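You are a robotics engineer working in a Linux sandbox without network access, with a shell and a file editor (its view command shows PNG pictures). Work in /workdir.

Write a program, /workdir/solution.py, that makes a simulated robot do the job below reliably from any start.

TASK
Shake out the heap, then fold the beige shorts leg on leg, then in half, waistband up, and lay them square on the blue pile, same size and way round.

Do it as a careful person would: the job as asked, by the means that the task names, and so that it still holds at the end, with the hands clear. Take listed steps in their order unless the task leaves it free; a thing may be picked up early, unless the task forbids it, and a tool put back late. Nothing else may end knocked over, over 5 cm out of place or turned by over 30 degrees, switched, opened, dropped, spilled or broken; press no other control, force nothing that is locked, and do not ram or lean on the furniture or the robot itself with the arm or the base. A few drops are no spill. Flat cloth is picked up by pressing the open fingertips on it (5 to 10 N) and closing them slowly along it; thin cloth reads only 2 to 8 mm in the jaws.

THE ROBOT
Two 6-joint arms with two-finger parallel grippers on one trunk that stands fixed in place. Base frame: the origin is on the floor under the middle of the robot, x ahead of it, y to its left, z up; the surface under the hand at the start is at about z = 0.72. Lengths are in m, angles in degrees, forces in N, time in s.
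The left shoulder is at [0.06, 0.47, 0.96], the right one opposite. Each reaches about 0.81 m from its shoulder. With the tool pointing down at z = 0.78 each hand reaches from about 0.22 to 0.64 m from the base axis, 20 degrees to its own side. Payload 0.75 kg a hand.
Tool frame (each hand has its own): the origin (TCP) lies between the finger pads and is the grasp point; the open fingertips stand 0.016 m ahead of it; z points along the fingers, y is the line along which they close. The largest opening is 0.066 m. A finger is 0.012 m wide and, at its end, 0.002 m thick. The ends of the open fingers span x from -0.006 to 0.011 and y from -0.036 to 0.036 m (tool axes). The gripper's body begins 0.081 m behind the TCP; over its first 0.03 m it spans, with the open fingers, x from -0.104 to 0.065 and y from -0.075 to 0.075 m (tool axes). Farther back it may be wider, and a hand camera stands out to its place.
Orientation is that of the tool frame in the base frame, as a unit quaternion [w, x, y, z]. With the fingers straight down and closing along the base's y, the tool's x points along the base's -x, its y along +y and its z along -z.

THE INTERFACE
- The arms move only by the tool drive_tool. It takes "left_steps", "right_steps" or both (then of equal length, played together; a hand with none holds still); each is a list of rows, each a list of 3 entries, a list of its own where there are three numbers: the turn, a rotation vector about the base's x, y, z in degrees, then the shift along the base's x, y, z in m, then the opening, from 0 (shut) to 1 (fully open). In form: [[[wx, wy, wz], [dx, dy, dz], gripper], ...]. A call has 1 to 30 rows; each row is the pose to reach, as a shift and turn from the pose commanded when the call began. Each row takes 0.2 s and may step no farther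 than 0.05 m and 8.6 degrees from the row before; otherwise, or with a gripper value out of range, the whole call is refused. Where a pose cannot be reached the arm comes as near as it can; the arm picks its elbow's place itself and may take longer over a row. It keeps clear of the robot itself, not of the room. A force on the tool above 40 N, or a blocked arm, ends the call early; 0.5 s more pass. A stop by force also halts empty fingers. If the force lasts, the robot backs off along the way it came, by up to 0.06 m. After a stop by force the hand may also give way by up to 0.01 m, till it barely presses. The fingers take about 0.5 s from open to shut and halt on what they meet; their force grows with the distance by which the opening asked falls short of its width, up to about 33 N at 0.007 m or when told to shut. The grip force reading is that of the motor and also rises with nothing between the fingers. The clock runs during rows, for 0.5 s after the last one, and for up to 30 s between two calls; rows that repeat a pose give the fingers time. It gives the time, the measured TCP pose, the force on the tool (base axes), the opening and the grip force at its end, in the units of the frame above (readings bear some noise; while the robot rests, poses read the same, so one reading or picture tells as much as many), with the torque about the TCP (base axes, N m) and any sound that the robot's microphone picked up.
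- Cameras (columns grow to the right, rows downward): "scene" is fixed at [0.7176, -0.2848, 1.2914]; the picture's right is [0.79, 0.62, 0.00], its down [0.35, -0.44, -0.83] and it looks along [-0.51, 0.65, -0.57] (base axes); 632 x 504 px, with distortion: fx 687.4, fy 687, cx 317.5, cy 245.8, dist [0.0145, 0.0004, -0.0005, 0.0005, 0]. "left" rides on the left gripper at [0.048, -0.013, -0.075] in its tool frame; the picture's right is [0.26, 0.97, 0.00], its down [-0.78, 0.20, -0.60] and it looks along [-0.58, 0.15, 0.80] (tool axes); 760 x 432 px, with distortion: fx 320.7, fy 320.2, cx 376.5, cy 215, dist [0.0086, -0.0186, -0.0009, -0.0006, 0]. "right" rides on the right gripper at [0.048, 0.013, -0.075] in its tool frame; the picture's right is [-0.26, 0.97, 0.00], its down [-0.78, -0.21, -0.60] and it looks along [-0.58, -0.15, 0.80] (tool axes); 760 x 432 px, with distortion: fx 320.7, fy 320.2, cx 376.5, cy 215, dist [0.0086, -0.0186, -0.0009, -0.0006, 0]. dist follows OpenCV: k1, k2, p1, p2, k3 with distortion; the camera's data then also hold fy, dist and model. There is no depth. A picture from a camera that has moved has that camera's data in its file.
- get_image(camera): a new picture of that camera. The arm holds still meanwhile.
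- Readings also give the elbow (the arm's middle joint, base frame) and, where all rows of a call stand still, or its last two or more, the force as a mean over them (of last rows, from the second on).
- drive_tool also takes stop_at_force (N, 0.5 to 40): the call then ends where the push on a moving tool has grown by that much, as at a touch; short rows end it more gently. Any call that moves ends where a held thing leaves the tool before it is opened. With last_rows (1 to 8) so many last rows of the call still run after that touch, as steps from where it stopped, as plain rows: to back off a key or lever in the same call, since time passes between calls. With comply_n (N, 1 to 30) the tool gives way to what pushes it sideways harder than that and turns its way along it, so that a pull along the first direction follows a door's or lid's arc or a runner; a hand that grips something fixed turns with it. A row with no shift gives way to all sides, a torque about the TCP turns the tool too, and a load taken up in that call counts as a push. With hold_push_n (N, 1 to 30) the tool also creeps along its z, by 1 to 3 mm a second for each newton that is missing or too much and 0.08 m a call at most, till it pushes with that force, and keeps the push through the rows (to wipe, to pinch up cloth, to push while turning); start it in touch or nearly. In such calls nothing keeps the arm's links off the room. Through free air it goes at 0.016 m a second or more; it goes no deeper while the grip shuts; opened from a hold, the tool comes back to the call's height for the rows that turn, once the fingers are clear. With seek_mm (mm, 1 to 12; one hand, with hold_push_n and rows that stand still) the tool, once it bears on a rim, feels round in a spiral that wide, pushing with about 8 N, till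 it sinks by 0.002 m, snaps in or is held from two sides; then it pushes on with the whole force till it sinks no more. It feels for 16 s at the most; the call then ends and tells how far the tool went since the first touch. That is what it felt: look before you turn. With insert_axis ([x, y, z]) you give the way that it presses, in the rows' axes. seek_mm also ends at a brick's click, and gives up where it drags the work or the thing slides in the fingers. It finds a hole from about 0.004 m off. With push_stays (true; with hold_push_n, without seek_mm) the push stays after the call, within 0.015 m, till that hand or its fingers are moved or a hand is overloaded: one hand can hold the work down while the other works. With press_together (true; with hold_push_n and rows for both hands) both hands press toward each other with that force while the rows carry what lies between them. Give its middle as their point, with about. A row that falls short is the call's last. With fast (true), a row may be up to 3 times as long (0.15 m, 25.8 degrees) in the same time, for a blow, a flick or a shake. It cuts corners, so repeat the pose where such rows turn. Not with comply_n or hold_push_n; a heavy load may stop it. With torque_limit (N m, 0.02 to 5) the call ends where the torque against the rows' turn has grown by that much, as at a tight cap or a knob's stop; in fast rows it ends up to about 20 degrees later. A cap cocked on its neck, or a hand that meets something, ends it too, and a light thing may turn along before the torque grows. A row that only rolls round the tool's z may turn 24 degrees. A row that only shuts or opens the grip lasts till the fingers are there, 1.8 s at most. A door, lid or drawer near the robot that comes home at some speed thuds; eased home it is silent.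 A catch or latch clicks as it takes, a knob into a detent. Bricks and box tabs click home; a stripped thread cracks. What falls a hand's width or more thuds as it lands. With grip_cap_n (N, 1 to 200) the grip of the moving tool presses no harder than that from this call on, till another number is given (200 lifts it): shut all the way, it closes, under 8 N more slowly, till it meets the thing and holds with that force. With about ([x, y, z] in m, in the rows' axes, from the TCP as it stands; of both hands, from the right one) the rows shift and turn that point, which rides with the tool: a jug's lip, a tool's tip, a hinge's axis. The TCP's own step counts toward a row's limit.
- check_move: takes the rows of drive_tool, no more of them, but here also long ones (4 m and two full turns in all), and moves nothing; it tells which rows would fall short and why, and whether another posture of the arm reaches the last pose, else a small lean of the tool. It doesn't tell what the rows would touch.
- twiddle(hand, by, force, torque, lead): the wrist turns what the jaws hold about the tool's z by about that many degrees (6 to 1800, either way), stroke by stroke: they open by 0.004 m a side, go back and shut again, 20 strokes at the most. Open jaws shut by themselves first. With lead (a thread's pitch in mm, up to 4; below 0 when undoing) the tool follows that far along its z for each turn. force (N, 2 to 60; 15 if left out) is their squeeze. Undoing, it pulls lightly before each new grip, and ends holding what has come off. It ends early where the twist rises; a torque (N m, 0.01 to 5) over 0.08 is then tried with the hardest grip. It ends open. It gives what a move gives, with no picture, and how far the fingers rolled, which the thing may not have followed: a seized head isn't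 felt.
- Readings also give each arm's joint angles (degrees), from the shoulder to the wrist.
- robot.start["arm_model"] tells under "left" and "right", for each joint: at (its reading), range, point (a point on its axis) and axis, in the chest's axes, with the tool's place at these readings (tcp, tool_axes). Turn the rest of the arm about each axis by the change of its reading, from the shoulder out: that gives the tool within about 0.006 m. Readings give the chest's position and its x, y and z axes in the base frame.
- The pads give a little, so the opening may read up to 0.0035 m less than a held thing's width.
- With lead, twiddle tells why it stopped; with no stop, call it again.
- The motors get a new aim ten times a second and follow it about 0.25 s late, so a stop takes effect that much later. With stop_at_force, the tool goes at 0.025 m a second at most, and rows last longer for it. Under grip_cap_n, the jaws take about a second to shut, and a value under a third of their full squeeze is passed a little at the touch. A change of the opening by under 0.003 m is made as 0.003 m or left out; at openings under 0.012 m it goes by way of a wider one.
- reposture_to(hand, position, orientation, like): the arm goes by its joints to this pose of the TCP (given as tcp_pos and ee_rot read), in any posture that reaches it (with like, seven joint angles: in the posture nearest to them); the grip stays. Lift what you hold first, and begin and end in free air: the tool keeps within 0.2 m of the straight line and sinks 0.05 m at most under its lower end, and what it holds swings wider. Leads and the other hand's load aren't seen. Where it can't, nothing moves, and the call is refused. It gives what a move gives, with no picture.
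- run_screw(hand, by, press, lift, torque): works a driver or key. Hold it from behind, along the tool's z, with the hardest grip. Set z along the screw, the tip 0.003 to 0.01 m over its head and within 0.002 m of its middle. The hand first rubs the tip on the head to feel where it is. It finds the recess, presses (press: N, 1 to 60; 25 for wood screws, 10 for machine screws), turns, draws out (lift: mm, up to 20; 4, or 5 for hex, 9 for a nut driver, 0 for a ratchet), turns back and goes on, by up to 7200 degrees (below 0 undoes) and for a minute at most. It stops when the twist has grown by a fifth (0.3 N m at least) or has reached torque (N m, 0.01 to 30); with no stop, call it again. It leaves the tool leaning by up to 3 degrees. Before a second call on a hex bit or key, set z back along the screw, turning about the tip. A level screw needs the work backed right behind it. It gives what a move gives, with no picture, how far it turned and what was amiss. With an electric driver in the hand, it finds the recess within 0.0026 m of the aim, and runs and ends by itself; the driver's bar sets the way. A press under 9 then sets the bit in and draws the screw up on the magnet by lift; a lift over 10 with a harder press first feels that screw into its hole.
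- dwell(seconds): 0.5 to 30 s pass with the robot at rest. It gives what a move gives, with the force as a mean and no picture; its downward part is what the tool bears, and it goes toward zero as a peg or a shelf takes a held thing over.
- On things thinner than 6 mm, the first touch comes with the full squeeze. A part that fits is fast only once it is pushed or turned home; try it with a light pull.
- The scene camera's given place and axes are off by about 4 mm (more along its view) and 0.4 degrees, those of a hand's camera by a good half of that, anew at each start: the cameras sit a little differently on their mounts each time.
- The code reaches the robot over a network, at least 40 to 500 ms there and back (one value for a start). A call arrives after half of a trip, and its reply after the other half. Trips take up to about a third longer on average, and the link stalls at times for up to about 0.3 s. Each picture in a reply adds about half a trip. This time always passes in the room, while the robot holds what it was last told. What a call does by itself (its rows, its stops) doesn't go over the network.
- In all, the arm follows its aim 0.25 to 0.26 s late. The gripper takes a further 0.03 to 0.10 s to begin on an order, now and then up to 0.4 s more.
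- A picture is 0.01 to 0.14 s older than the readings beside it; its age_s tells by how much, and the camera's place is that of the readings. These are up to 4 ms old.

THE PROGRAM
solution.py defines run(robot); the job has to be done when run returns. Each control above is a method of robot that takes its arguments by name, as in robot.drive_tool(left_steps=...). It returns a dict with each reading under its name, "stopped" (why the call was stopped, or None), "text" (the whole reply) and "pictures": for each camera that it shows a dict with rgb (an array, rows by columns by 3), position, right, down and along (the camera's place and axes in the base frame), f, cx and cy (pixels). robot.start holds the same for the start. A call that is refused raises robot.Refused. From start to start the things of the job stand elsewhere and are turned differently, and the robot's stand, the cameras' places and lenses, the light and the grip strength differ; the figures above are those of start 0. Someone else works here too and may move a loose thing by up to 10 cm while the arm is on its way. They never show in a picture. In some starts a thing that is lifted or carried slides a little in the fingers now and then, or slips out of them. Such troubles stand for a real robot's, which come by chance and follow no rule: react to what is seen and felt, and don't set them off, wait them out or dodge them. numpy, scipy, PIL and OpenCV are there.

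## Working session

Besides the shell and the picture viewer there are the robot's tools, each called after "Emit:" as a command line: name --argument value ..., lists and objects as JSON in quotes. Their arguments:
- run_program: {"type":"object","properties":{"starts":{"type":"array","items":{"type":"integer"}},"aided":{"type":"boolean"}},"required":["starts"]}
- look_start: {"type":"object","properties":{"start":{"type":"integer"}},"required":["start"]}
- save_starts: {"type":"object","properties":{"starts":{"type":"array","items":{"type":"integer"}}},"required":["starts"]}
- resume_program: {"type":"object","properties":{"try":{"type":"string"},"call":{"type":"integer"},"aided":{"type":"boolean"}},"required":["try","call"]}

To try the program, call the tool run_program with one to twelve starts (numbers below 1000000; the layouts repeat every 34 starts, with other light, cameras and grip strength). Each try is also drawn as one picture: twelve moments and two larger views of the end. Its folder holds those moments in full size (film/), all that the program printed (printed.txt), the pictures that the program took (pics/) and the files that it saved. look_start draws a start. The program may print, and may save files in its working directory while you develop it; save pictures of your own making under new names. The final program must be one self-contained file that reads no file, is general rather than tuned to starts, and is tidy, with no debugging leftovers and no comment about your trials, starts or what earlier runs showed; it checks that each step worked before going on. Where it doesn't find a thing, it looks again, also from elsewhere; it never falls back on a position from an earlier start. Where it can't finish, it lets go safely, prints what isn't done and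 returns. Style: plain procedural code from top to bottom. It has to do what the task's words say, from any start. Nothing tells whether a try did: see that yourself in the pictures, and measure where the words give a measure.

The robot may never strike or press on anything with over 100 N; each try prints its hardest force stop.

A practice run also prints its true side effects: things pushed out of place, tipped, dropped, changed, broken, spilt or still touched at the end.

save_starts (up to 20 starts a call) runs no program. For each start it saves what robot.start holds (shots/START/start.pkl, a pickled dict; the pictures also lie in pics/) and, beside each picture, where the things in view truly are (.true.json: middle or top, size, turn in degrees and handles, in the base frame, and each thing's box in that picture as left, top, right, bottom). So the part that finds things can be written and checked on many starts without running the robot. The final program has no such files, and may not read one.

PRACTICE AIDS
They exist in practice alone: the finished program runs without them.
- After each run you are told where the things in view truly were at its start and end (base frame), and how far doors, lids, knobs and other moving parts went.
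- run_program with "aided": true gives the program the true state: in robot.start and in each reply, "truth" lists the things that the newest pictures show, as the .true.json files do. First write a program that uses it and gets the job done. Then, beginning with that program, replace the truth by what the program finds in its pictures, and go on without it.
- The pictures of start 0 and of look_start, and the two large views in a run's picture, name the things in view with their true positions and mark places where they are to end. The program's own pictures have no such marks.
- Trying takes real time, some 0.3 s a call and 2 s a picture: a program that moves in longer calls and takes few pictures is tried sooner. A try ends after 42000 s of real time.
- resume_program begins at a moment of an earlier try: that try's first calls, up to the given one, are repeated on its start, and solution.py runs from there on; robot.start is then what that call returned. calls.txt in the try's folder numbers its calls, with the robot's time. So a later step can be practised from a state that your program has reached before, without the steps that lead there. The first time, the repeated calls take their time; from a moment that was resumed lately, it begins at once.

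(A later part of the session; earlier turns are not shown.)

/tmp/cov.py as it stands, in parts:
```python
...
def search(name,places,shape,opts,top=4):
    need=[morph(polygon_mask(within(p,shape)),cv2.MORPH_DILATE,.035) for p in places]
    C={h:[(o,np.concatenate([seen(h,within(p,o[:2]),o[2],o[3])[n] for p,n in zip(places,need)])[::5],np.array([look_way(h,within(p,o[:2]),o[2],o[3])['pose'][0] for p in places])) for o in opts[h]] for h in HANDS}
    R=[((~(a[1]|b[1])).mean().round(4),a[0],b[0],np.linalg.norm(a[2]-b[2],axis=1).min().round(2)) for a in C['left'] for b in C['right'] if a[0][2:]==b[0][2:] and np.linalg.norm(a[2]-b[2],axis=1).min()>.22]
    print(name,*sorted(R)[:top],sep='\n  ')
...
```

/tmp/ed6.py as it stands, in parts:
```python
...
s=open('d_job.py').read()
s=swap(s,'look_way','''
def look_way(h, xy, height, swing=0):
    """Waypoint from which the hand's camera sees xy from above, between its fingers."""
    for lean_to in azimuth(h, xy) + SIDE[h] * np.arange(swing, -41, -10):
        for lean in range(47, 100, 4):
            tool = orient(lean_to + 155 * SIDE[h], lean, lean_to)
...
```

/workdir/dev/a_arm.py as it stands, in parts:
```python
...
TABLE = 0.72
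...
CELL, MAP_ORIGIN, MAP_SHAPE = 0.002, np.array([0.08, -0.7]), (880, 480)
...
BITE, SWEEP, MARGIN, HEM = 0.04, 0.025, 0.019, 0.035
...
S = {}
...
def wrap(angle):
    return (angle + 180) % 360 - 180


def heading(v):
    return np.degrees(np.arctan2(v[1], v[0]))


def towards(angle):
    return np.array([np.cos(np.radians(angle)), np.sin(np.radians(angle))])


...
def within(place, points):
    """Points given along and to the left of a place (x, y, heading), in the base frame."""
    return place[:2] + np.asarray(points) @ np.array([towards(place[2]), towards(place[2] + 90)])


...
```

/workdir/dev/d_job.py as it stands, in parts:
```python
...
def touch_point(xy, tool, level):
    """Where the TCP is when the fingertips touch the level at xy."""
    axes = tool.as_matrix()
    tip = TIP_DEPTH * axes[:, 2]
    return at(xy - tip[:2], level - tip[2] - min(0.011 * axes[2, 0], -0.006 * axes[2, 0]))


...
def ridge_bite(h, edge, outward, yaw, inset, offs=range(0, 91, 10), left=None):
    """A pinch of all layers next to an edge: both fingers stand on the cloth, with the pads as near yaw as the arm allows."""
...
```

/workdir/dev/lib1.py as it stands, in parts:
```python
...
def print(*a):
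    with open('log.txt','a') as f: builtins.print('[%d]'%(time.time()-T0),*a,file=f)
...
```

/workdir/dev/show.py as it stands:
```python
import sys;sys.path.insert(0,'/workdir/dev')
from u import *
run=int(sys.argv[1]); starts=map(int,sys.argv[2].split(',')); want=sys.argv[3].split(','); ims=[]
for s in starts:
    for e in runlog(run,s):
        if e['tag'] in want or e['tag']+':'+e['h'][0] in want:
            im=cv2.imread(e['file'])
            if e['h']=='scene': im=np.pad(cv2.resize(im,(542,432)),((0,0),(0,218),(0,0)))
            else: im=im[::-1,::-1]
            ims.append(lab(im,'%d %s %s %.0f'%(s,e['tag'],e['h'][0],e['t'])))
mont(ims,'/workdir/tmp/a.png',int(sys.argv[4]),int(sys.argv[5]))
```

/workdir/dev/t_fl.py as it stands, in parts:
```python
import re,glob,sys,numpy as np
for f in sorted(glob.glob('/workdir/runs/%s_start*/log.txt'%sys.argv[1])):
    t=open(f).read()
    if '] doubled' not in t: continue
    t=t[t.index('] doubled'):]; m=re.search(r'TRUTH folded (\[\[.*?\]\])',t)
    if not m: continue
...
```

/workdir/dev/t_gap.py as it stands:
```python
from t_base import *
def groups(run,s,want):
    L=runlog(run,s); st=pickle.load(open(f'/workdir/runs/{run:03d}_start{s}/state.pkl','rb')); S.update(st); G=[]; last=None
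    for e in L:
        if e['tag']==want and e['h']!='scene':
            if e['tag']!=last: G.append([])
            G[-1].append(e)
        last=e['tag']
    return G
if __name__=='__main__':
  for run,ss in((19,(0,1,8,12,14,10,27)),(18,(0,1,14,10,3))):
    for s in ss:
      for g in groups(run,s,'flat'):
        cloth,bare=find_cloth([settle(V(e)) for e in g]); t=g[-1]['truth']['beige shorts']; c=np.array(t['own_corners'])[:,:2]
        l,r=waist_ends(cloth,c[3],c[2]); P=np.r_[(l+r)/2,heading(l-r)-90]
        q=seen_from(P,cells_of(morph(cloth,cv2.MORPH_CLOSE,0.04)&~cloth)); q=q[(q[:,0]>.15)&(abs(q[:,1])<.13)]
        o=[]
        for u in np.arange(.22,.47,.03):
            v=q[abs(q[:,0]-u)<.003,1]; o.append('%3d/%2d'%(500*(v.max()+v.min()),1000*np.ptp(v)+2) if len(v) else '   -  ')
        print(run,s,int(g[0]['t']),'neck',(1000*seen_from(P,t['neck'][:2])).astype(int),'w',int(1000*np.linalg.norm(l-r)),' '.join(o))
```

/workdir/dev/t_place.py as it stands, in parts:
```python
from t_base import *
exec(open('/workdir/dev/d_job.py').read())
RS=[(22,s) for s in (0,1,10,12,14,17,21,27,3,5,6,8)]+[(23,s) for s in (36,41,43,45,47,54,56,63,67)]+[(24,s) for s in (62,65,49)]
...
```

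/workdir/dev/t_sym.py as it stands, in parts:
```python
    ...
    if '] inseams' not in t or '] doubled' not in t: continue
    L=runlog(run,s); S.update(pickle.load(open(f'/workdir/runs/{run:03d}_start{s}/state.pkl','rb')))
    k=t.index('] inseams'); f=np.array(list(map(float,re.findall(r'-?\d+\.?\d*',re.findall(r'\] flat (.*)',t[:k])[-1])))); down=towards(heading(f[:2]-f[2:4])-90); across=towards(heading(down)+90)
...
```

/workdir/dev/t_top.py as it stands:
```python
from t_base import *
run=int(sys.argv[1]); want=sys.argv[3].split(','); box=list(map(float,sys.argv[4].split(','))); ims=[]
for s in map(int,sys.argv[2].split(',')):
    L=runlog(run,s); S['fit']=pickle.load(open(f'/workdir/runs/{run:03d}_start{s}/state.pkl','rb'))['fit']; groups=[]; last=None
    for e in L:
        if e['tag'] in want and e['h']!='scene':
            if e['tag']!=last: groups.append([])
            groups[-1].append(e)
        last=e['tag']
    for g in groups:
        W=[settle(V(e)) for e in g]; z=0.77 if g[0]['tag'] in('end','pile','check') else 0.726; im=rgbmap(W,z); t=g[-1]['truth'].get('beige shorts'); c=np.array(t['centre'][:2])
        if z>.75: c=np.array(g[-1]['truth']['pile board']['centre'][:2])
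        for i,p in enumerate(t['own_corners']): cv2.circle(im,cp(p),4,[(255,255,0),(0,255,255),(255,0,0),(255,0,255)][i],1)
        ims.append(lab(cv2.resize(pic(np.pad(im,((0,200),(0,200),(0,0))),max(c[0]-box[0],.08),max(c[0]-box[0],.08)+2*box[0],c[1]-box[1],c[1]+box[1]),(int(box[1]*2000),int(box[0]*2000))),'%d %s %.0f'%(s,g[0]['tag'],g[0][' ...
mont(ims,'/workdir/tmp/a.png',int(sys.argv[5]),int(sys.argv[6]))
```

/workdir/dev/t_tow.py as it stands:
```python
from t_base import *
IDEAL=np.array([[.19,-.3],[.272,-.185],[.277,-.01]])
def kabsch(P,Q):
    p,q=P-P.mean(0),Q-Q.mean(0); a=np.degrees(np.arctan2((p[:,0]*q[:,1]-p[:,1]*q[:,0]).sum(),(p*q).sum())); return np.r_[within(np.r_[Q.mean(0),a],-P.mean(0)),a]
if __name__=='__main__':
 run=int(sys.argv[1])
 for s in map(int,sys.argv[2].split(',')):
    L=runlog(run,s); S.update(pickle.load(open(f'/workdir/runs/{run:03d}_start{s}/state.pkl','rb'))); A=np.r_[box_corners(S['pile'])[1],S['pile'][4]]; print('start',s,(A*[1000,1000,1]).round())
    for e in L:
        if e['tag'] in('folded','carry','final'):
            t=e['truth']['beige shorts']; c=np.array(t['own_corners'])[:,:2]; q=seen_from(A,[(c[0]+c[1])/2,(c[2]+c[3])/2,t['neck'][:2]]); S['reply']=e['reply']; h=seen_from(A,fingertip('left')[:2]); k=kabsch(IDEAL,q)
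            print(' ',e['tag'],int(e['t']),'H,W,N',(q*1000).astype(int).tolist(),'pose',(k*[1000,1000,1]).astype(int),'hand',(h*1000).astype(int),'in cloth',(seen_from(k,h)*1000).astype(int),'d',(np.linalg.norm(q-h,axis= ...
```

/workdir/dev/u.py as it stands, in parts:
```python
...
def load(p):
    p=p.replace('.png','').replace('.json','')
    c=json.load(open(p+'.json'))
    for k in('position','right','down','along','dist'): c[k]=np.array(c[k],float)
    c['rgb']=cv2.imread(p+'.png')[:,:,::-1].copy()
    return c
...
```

View /workdir/tmp/a.png

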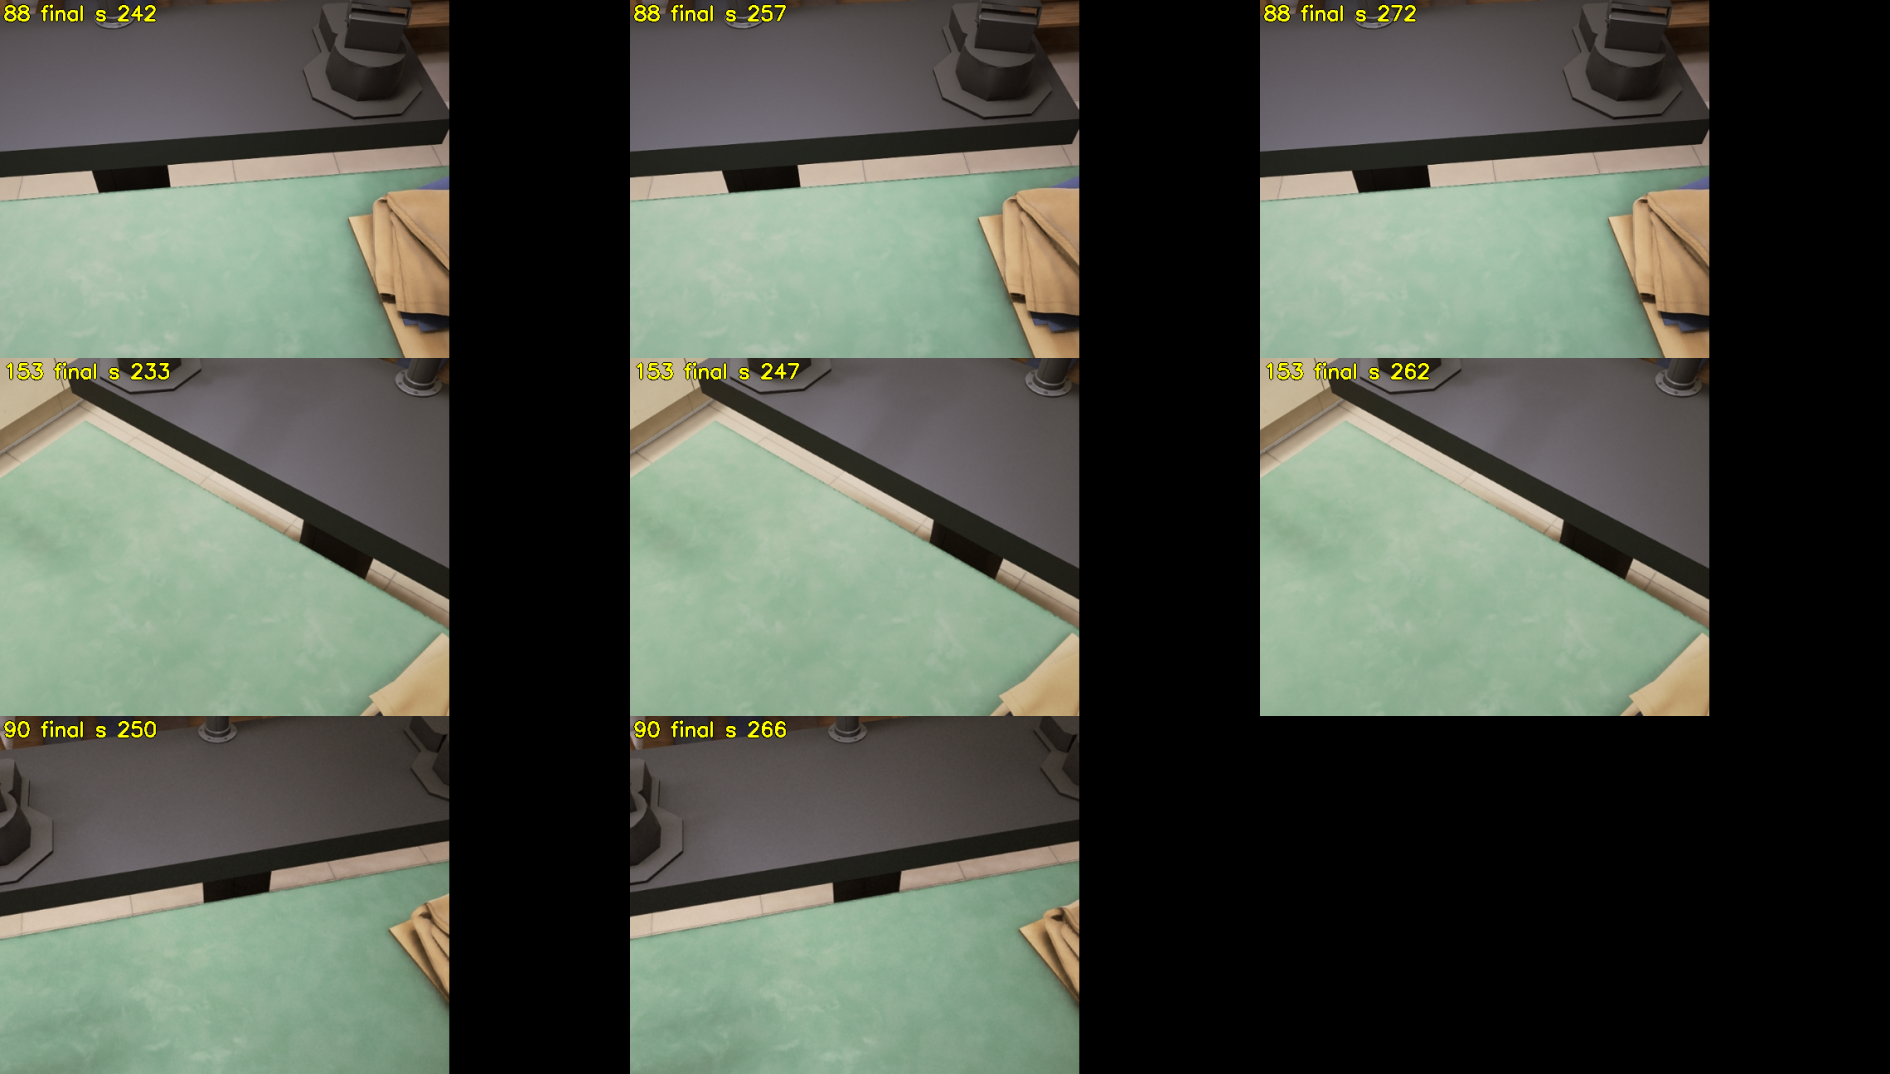

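```bash
cd /workdir/dev; python3 - <<'E'
import re,glob,numpy as np
o=[]
for f in sorted(glob.glob('/workdir/runs/02[3-6]_start*/log.txt')):
    t=open(f).read(); r=[]
    for m in re.finditer(r'\] flat (\[.*?\]) (\[.*?\]) ([\d.]+) ([\d.]+)\n.*TRUTH flat (\[\[.*?\]\]).*\n(?:.*centre \[.*\] ([\d.]+))?',t):
        c=np.array(eval(m[5]))[2:,:2]; e=max(np.linalg.norm(c-eval(m[k]),axis=1).min() for k in(1,2))
        r.append('%s/%s/%s%s'%(m[3],m[4],m[6],'' if e<.05 else '!%d'%(e*100)))
    print(f.split('/')[-2][1:].replace('_start',':'),' '.join(r).replace('0.','.'))
E
cat t_size.py; python3 t_size.py 26 153,90,88 3 500
```

```text
23:36 .329/.931/.462 .374/.962/.476
23:39 .347/.958/.45 .37/.959/.458
23:40 .357/.967/.46 .376/.955/.454
23:41 .364/.882/.41 .353/.889/.408
23:43 .354/.913/.454 .374/.959/.458
23:45 .353/.934/.46 .376/.903/.458
23:47 .371/.906/.468 .368/.9/.464
23:51 .341/.93/.458 .377/.957/.464
23:54 .358/.834/.42 .341/.853/.478 .352/.854/.408
23:56 .345/.852/.47 .418/.805/.46!42
23:63 .397/.88/.416!6 .418/.882/.478!9
23:67 .375/.969/.46 .378/.976/.462
24:49 
24:59 
24:62 
24:65 
24:70 
24:73 
24:74 
24:75 
24:81 
24:85 
24:89 
24:97 
25:104 .334/.907/.472 .349/.925/.462
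25:107 
25:108 .377/.97/.464 .386/.961/.468
25:115 .37/.967/.458 .376/.971/.46
25:119 .342/.924/.462 .35/.875/.456
25:123 .357/.895/.45 .35/.948/.45!6
25:131 .37/.881/.412!6 .381/.914/.456
25:34 .368/.963/.452 .379/.976/.474
25:35 .367/.956/.47 .365/.907/.474
25:37 
25:38 .354/.952/.452 .376/.962/.47
25:50 .376/.974/.458 .374/.972/.466
26:109 .338/.835/.492!32 .392/.894/.508!37 .415/.851/.538!39
26:138 .365/.951/.468 .38/.959/.47
26:141 .354/.907/.454 .37/.948/.464 .414/.718/.478!43
26:142 .335/.881/.468 .371/.93/.462
26:153 .374/.958/.468 .377/.973/.468
26:165 .365/.924/.454 .386/.931/.466
26:46 .372/.962/.468 .377/.967/.466
26:55 .37/.957/.458 .377/.963/.462
26:71 .371/.904/.456 .379/.966/.458
26:72 .377/.961/.472 .379/.977/.482
26:88 .364/.942/.454 .379/.966/.464
26:90 .373/.956/.478 .388/.982/.476
from t_tow import *
from t_gap import groups
run=int(sys.argv[1]); ims=[]
for s in map(int,sys.argv[2].split(',')):
    G=groups(run,s,'pile')
    if not G or not groups(run,s,'folded'): continue
    pile=find_pile([settle(V(e)) for e in G[-1]]); S['pile']=fit_box(pile); S['goal']=S['pile'][[0,1,4]]; S['shape']=seen_from(S['goal'],outline(pile)); A=seen_from(S['goal'],box_corners(S['pile'])[1]); out=[]
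    for g in groups(run,s,'folded')+groups(run,s,'end'):
        W=[settle(V(e)) for e in g]; t=g[-1]['truth']['beige shorts']; c=np.array(t['own_corners'])[:,:2]; k=kabsch(IDEAL+A,np.array([(c[0]+c[1])/2,(c[2]+c[3])/2,t['neck'][:2]])); tg=g[0]['tag']
        if tg=='end':
            guess=S['goal']; p=find_shape(W,guess,guess[:2],.3); m=blobs(morph((cloth_evidence(W,.772)>0)&box_mask(S['pile'],.05),cv2.MORPH_OPEN,.004))[0]; q=seen_from(S['goal'],outline(m)); b=g[-1]['truth'].get('folded blue shorts'); B=np.r_[b['centre'][:2],b['yaw']+90]; Q=seen_from(B,np.array(t['corners'])[:,:2])
            out.append('E out n,r,f,l %s true %s'%((np.r_[-q.min(0),q.max(0)]*1000-[139,155]*2).round().astype(int).tolist(),(np.r_[-Q.min(0),Q.max(0)]*1000-[139,158]*2).round().astype(int).tolist()))
        else:
            h=fingertip('left')[:2]; a=k[2]-10; guess=np.r_[within(np.r_[h,a],-A-[.033,-.02]),a]; p=find_shape(W,guess,h,1); m=find_cloth(W)[0]; ln=outline(m); ln=ln[np.linalg.norm(ln-h,axis=1)>.13]; C=np.array(t['corners'])[:,:2]
            out.append('F %s true %s fill %.2f %.2f'%((np.ptp(seen_from(p,ln),axis=0)*1000).round(),(np.linalg.norm(C-np.roll(C,1,0),axis=1)*1000).round(),m[polygon_mask(within(p,S['shape']))].mean(),polygon_mask(within(p,S['shape']))[m].mean()))
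        im=rgbmap(W,.772 if tg=='end' else .732); poly(im,within(p,S['shape']),(255,0,0)); poly(im,outline(m),(255,255,0)); poly(im,np.array(t['corners'])[:,:2],(0,255,255)); im=np.pad(im,((0,200),(0,200),(0,0))); ims.append(lab(cv2.resize(pic(im,p[0]-.24,p[0]+.24,p[1]-.24,p[1]+.24),(480,480)),str(s)))
    print(s,' | '.join(out).replace(', ',','))
mont(ims,'/workdir/tmp/a.png',int(sys.argv[3]),int(sys.argv[4]))
153 F [293. 334.] true [263. 170. 338. 245.] fill 0.96 0.94 | E out n,r,f,l [4,-7,-10,-11] true [-7,13,-1,-2] | E out n,r,f,l [19,-8,-10,-11] true [-6,13,-2,-2] | E out n,r,f,l [17,-7,-10,-11] true [-6,13,-2,-2]
90 F [295. 311.] true [249. 207. 297. 251.] fill 0.96 0.93 | E out n,r,f,l [-11,-10,-11,-12] true [3,7,-4,-5] | E out n,r,f,l [-10,-10,-10,-12] true [1,7,-3,-5]
88 F [295. 331.] true [273. 190. 313. 228.] fill 0.96 0.90 | E out n,r,f,l [21,-6,-12,-10] true [1,37,67,-27] | E out n,r,f,l [4,-6,-12,-10] true [2,37,64,-27] | E out n,r,f,l [21,-6,-12,-10] true [1,37,65,-28]
```

View /workdir/tmp/a.png

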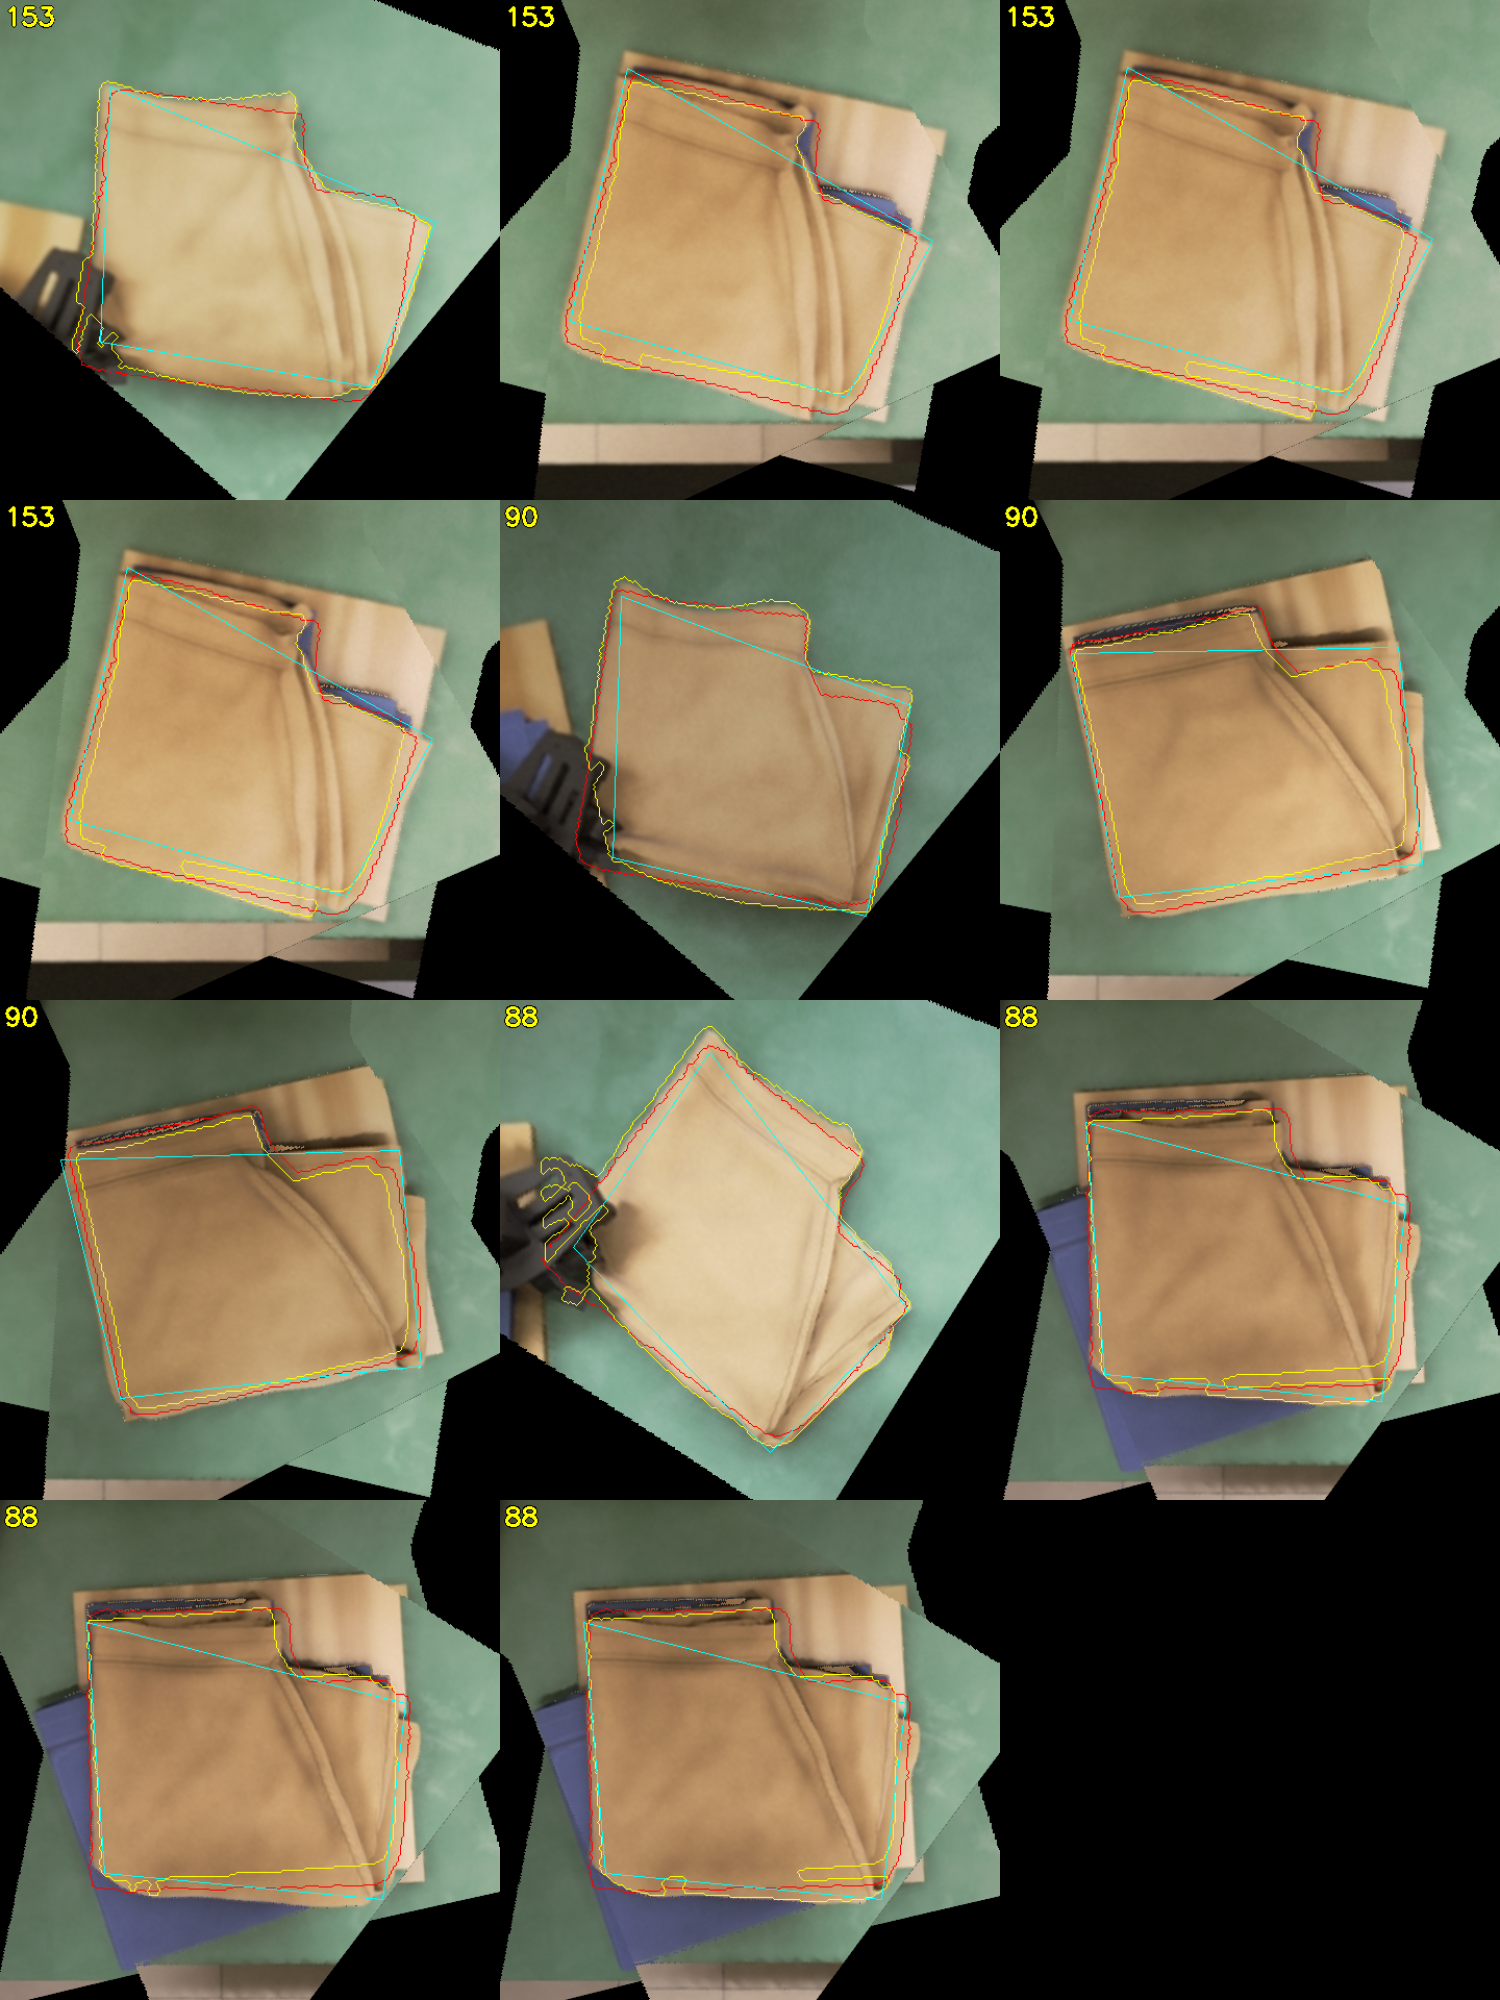

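```bash
cd /workdir/dev; python3 t_top.py 26 55,72,138,109,71 fan3 0.28,0.3 6 310
```

```text
(no output)
```

View /workdir/tmp/a.png

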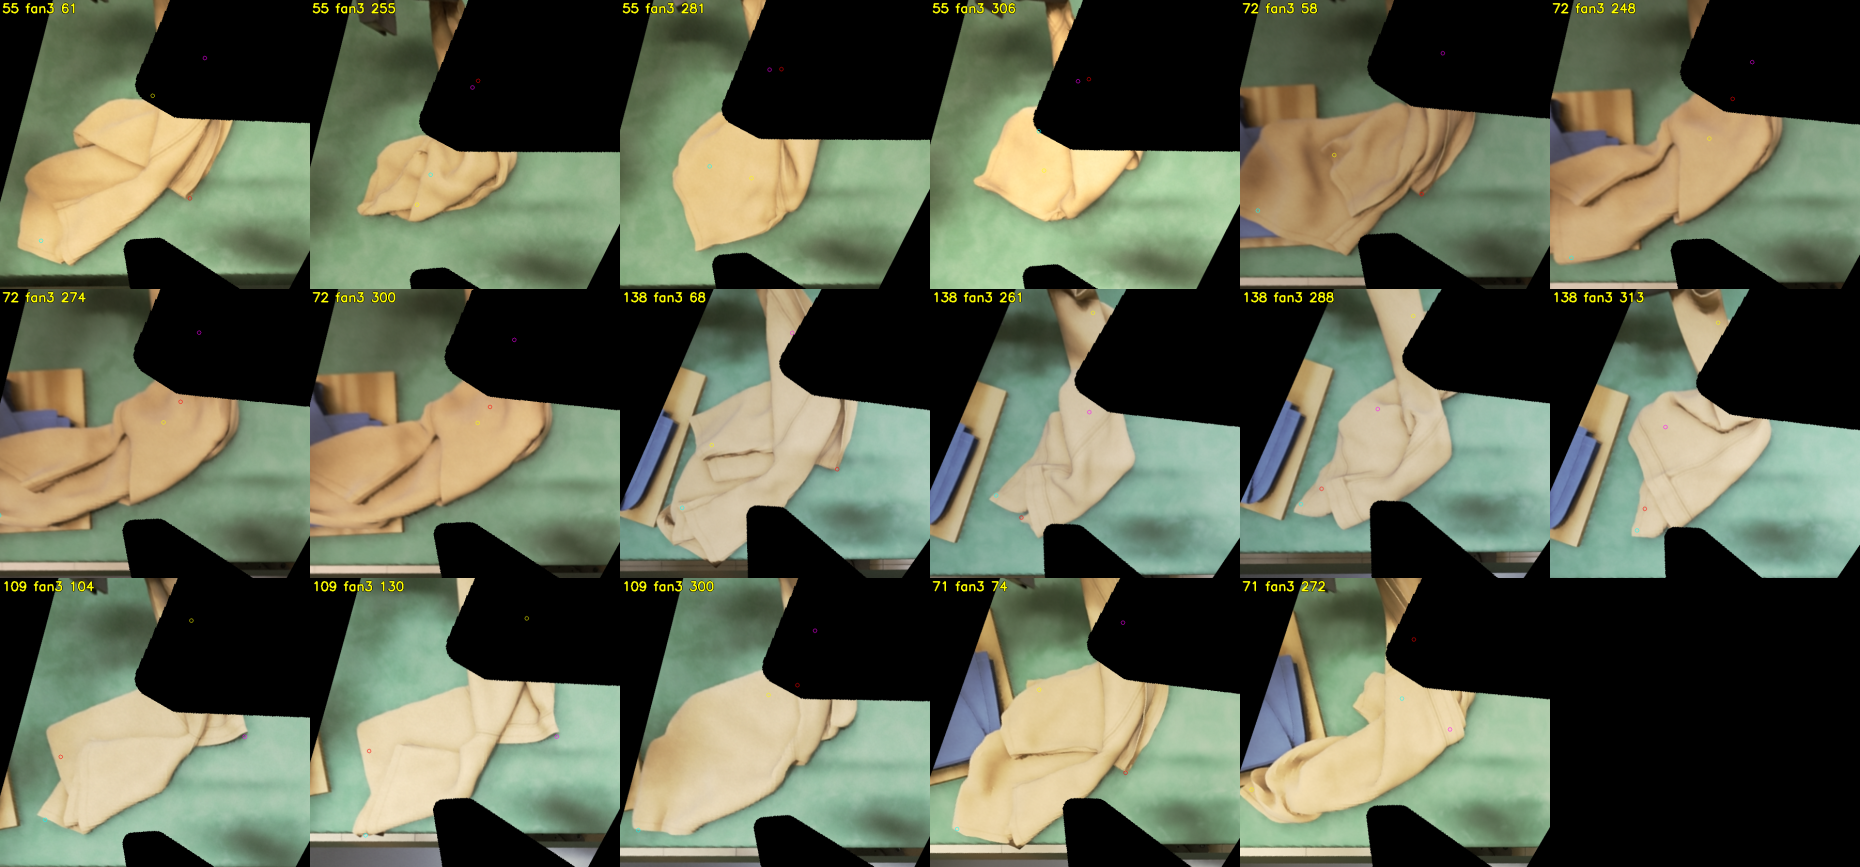

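```bash
cd /workdir/dev; python3 t_top.py 26 142,165,46,55 flat 0.33,0.38 4 470; cp ../tmp/a.png ../tmp/b.png; cd ..; grep -E "TRUTH fan3|corner|WRONG" runs/026_start142/log.txt | sed -n 5,14p | cut -c1-190; grep -E "bites|doubled|shut|press" runs/026_start55/log.txt | awk -F'[|\\]]' '$2>170 && $2<210' | cut -c1-200;  python3 dev/show.py 26 142,55,72,46,88 line 5 380 | tail -1
```

```text
[769|64.6]    corner   [0.533, 0.228] 134 round 6.6 runs [0.05, 0.06] span 0.212
[769|64.6]    corner   [0.381, 0.023] 113 round 6.4 runs [0.036, 0.156] span 0.272
[769|64.6] VISION WRONG [0.381, 0.023]
[3531|209.6]    corner   [0.604, -0.176] 83 round 1.8 runs [0.222, 0.236] span 0.0
[3531|209.6]    corner   [0.543, 0.285] 70 round 6.1 runs [0.08, 0.24] span 0.0
[3531|209.6] VISION WRONG [0.604, -0.176]
[4091|240.7]    corner   [0.309, 0.056] 124 round 4.3 runs [0.042, 0.062] span 0.0
[4091|240.7]    corner   [0.423, 0.192] 110 round 4.2 runs [0.114, 0.072] span 0.0
[4091|240.7]    corner   [0.603, 0.178] 85 round 1.3 runs [0.122, 0.052] span 0.0
[4091|240.7]    corner   [0.516, -0.067] 119 round 5.4 runs [0.07, 0.066] span 0.0
[2980|175.0] doubled [0.597, 0.078, 93.018] [[-0.017, -0.002], [0.017, 0.294]] true [[0.193, 0.294], [0.203, 0.24], [-0.274, 0.183], [-0.273, 0.199], [-0.273, 0.019]]
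[2980|175.0] bites [([0.572, 0.06], (-13, 24)), ([0.342, 0.082], (43, 40))]
[3052|184.9] press left [0.566, 0.064, 0.74] err [5, -5, -3] r [0.7, -1.7, -0.4] Fz 13.4 w 65.5 g 0.1
[3052|184.9] press right [0.333, 0.075, 0.741] err [4, 6, -2] r [-0.4, -1.7, -1.1] Fz 13.7 w 65.8 g 0.3
[3144|187.9] shut left [0.562, 0.057, 0.741] err [2, -12, -1] r [1.1, -1.8, -0.0] Fz 4.6 w 4.7 g 32.9
[3144|187.9] shut right [0.342, 0.071, 0.741] err [12, 3, -1] r [0.0, -1.3, 0.3] Fz 0.1 w 3.6 g 33.3
[3207|189.7] bites [([0.572, 0.06], (-13, 24)), ([0.354, 0.083], (83, 44))]
[3488|199.6] press right [0.353, 0.074, 0.741] err [3, 7, -2] r [0.2, -1.6, -1.3] Fz 13.1 w 65.8 g 0.1
[3577|202.7] shut right [0.366, 0.069, 0.742] err [14, 1, 0] r [1.5, -1.5, 0.0] Fz 4.5 w 6.0 g 21.0
[3652|204.6] bites [([0.563, 0.06], (-29, 20)), ([0.364, 0.083], (13, 36))]
```

View /workdir/tmp/b.png

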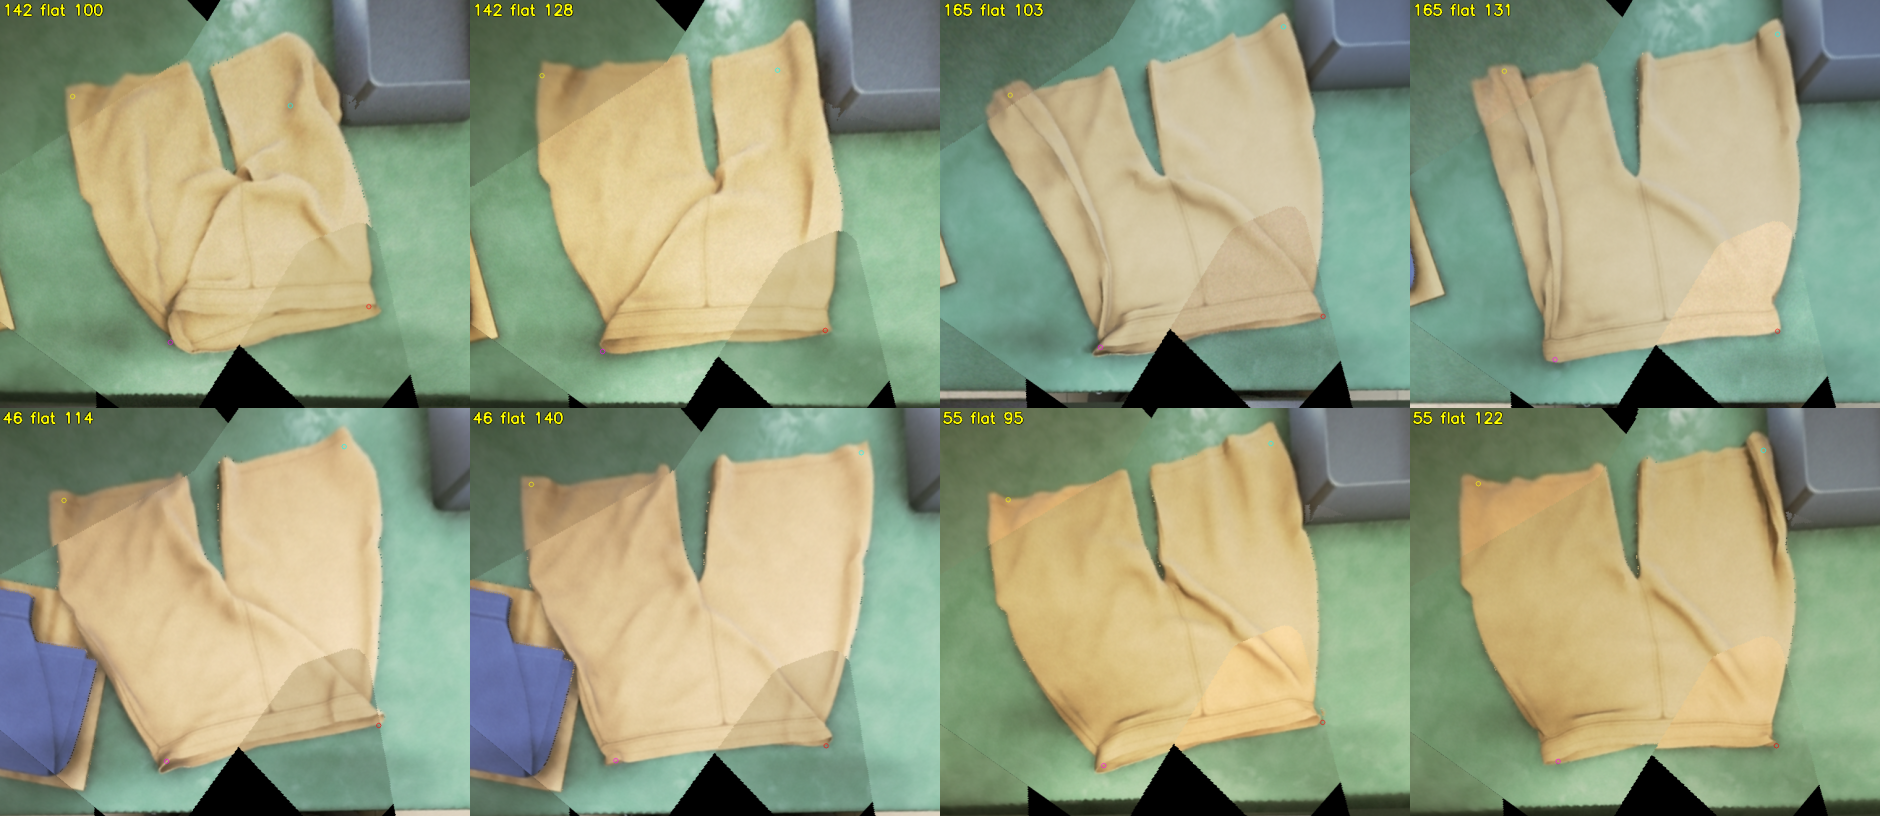

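View /workdir/tmp/a.png

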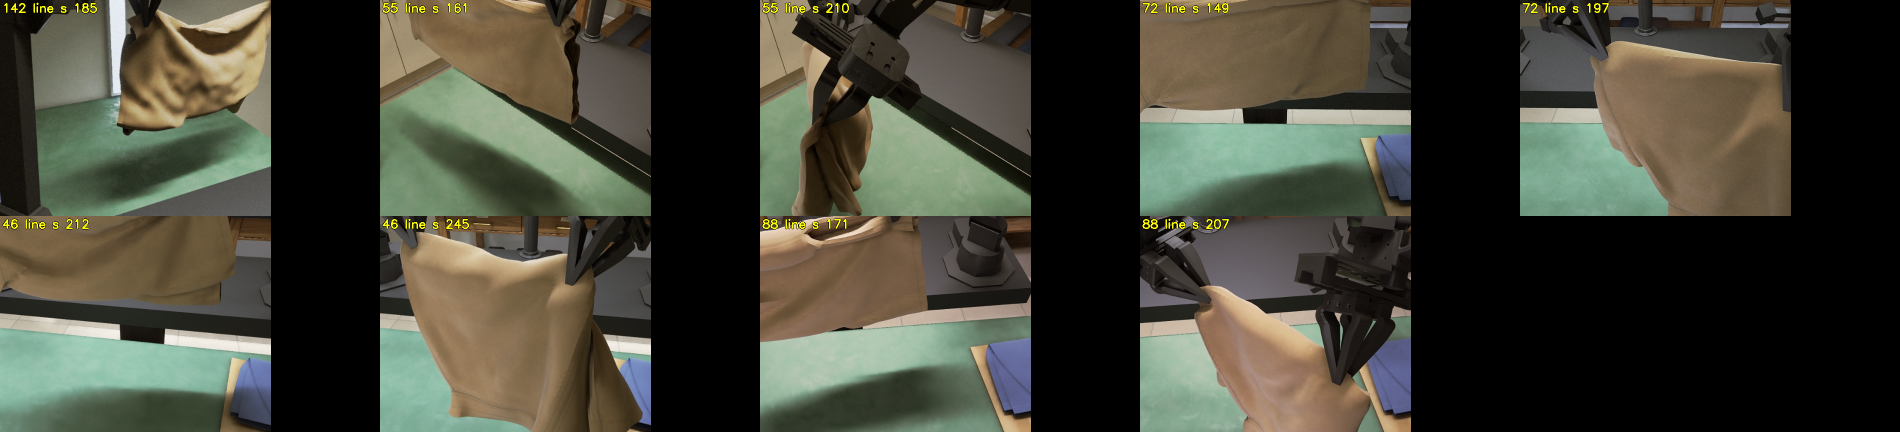

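```bash
cd /workdir/dev; cat > t_fb.py <<'E'
from t_base import *
import re
exec(open('d_job.py').read())
for f in sorted(glob.glob('/workdir/runs/%s_start*/log.txt'%sys.argv[1])):
    t=open(f).read()
    if '] doubled' not in t or 'TRUTH folded' not in t: continue
    S.update(pickle.load(open(f.replace('log.txt','state.pkl'),'rb'))); S['clutter']=np.zeros(MAP_SHAPE,bool)
    plan_=np.array(eval(re.search(r'\] place (.*)',t)[1])); m=re.search(r'\] doubled (\[.*?\]) (\[\[.*?\]\])',t); place=np.array(eval(m[1])); ends=within(place,eval(m[2])); across=towards(place[2]+90); o=[]
    for inset in(.034,.046,.06):
        r=[]
        for off in range(0,49,8):
            inner=ridge_bite('left',ends[0],-across,place[2]-90,MARGIN,[off])
            if inner[2] is None: r.append('x'); continue
            outer=ridge_bite('right',ends[1],across,place[2]-90,inset,left=(touch_point(inner[0],inner[2],TABLE),inner[2]))
            r.append('-' if outer[2] is None else '%d'%round(wrap(heading(outer[2].apply([0,1,0]))-place[2])/10))
        o.append(''.join(r))
    print(f.split('/')[-2][1:].replace('_start',':'),plan_,((place-plan_)*[1000,1000,1]).round(),*o)
E
python3 t_fb.py '02[56]'; grep -l "meet the other arm" /workdir/runs/02[2-6]*/log.txt
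```

```text
25:115 [  0.6   0.1 103. ] [17. -9. -0.] x-20000 x--0000 x--2000
25:119 [  0.58   0.08 106.  ] [10. -1.  2.] x--0000 x--0000 x--0000
25:123 [  0.55   0.1  100.  ] [  4. -15.   0.] -200000 3210000 -330000
25:131 [  0.57   0.1  100.  ] [17.  4.  6.] -200000 -200000 --00000
25:34 [  0.57   0.12 103.  ] [-3. -4.  4.] -000000 -000000 -100000
25:35 [  0.57   0.13 103.  ] [ 12. -15.   2.] 2000000 -100000 -200000
25:38 [  0.58   0.1  103.  ] [-18. -27.   6.] x-10000 x-10000 x-10000
25:50 [  0.59   0.1  100.  ] [26. -6.  1.] x-10000 x--0000 x--2000
26:153 [  0.59   0.09 103.  ] [ 14. -16.   2.] xx--000 xx--000 xx--000
26:165 [  0.57   0.1  100.  ] [ 29. -24.  -6.] ---2000 ---2000 ----111
26:46 [  0.57   0.08 103.  ] [ 27. -19.  -5.] xx-2100 xx--100 xx--200
26:55 [ 0.56  0.1  97.  ] [ 37. -22.  -4.] ---3000 ---3000 ---3111
26:72 [  0.58   0.1  103.  ] [ 26. -33.  -4.] xx-2000 xx-2000 xx--000
26:88 [  0.57   0.1  100.  ] [ 18. -18.  -0.] x--2000 x--2000 x---000
26:90 [  0.58   0.08 103.  ] [ 23. -28.  -1.] xxx-000 xxx-000 xxx-100
/workdir/runs/022_start17/log.txt
/workdir/runs/022_start3/log.txt
/workdir/runs/022_start5/log.txt
/workdir/runs/025_start38/log.txt
/workdir/runs/026_start46/log.txt
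```

```bash
cd /workdir/dev; python3 - <<'E'
import re,glob,numpy as np
R=[]
for f in sorted(glob.glob('/workdir/runs/02[0-6]_start*/log.txt')):
    t=open(f).read(); k=t.find('] fling'); t=t[:k] if k>0 else t; o=[]
    for m in re.finditer(r'TRUTH (fan\d+).*\n((?:.*\]    corner.*\n)*)(.*)',t):
        C=re.findall(r'corner (.) \[.*?\] (\d+) round ([\d.]+) runs (\[.*?\]) span ([\d.]+)',m[2])
        c=[(a,b,r,s) for a,b,r,_,s in C if a=='*' or (.26<float(s)<.38 and float(r)<8 and 'WRONG' in m[3])]
        o.append(m[1][3:]+':'+','.join('%s%s/%s/%s'%(a.strip(),b,r,s[2:]) for a,b,r,s in c)+('W' if 'WRONG' in m[3] else ''))
    if o: print(f.split('/')[-2][1:].replace('_start',':'),' '.join(o),end=' | ')
E
```

```text
20:0 3:*93/2.7/307 | 20:1 3:*101/2.9/344 | 20:10 3:*100/3.1/308 | 20:12 3:*126/7.2/296 | 20:14 3:*108/5.2/262 | 20:17 3: | 20:21 3:*88/2.6/301 | 20:27 3:*90/2.3/31 | 20:3 3:*101/5.1/318 | 20:5 3: 26: 3:*103/5.8/327 | 20:6 3:*104/3.6/287 | 20:8 3:*92/3.3/316 | 21:0 3:*97/2.9/308 | 21:1 3:*118/4.8/333 | 21:10 3:*99/2.8/302 | 21:12 3:*114/6.6/309 | 21:14 3:*97/3.4/299 | 21:17 3: 26: 3: 26: 3: 26: | 21:21 3:*102/3.5/318 | 21:27 3:*93/3.1/304 | 21:3 3:*101/4.6/309 | 21:5 3: 26: 3: 26: 3:99/3.2/348W | 21:6 3:*103/3.5/295 | 21:8 3:*87/3.1/303 | 22:0 3:*89/2.4/296 | 22:1 3:*121/4.6/336 | 22:10 3:*94/2.4/302 | 22:12 3:*107/5.3/313 | 22:14 3:*94/2.8/309 | 22:17 3:*111/5.2/311 | 22:21 3:*100/3.4/268 | 22:27 3:*103/3.9/297 | 22:3 3:*103/5.8/326 | 22:5 3: 26: 3:*99/4.3/329 | 22:6 3: | 22:8 3:*93/2.2/309 | 23:36 3:*96/3.0/314 | 23:39 3:*98/2.6/283 | 23:40 3:*108/4.8/269 | 23:41 3:*99/2.3/298 | 23:43 3: | 23:45 3:*96/3.1/315 | 23:47 3:*97/2.1/314 | 23:51 3:*103/4.5/334 | 23:54 3:*105/5.1/29 | 23:56 3:*96/2.8/323 | 23:63 3: | 23:67 3:*110/3.9/325 | 25:104 3: | 25:107 3: 26: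 3: 26: 3: 26: | 25:108 3:*99/3.3/284 | 25:115 3: 26:*108/5.2/297 | 25:119 3:*98/4.1/303 | 25:123 3:*94/3.0/293 | 25:131 3:*95/2.1/292 | 25:34 3:*97/2.2/312 | 25:35 3:*104/3.2/335 | 25:37 3: 26: 3: 26: 3: 26: | 25:38 3:*98/2.9/314 | 25:50 3:*104/3.8/288 | 26:109 3:*108/3.2/234 26: 3:*106/2.9/281 | 26:138 3:*93/2.1/301 | 26:141 3:*126/7.0/269 | 26:142 3:113/6.4/272W | 26:153 3:*101/4.0/305 | 26:165 3:*96/3.1/309 | 26:46 3: 26:*117/5.8/281 | 26:55 3:*93/2.7/307 | 26:71 3:*103/5.4/312 | 26:72 3:*123/6.8/3 | 26:88 3:*104/3.8/275 | 26:90 3:*96/2.2/293 | 
```

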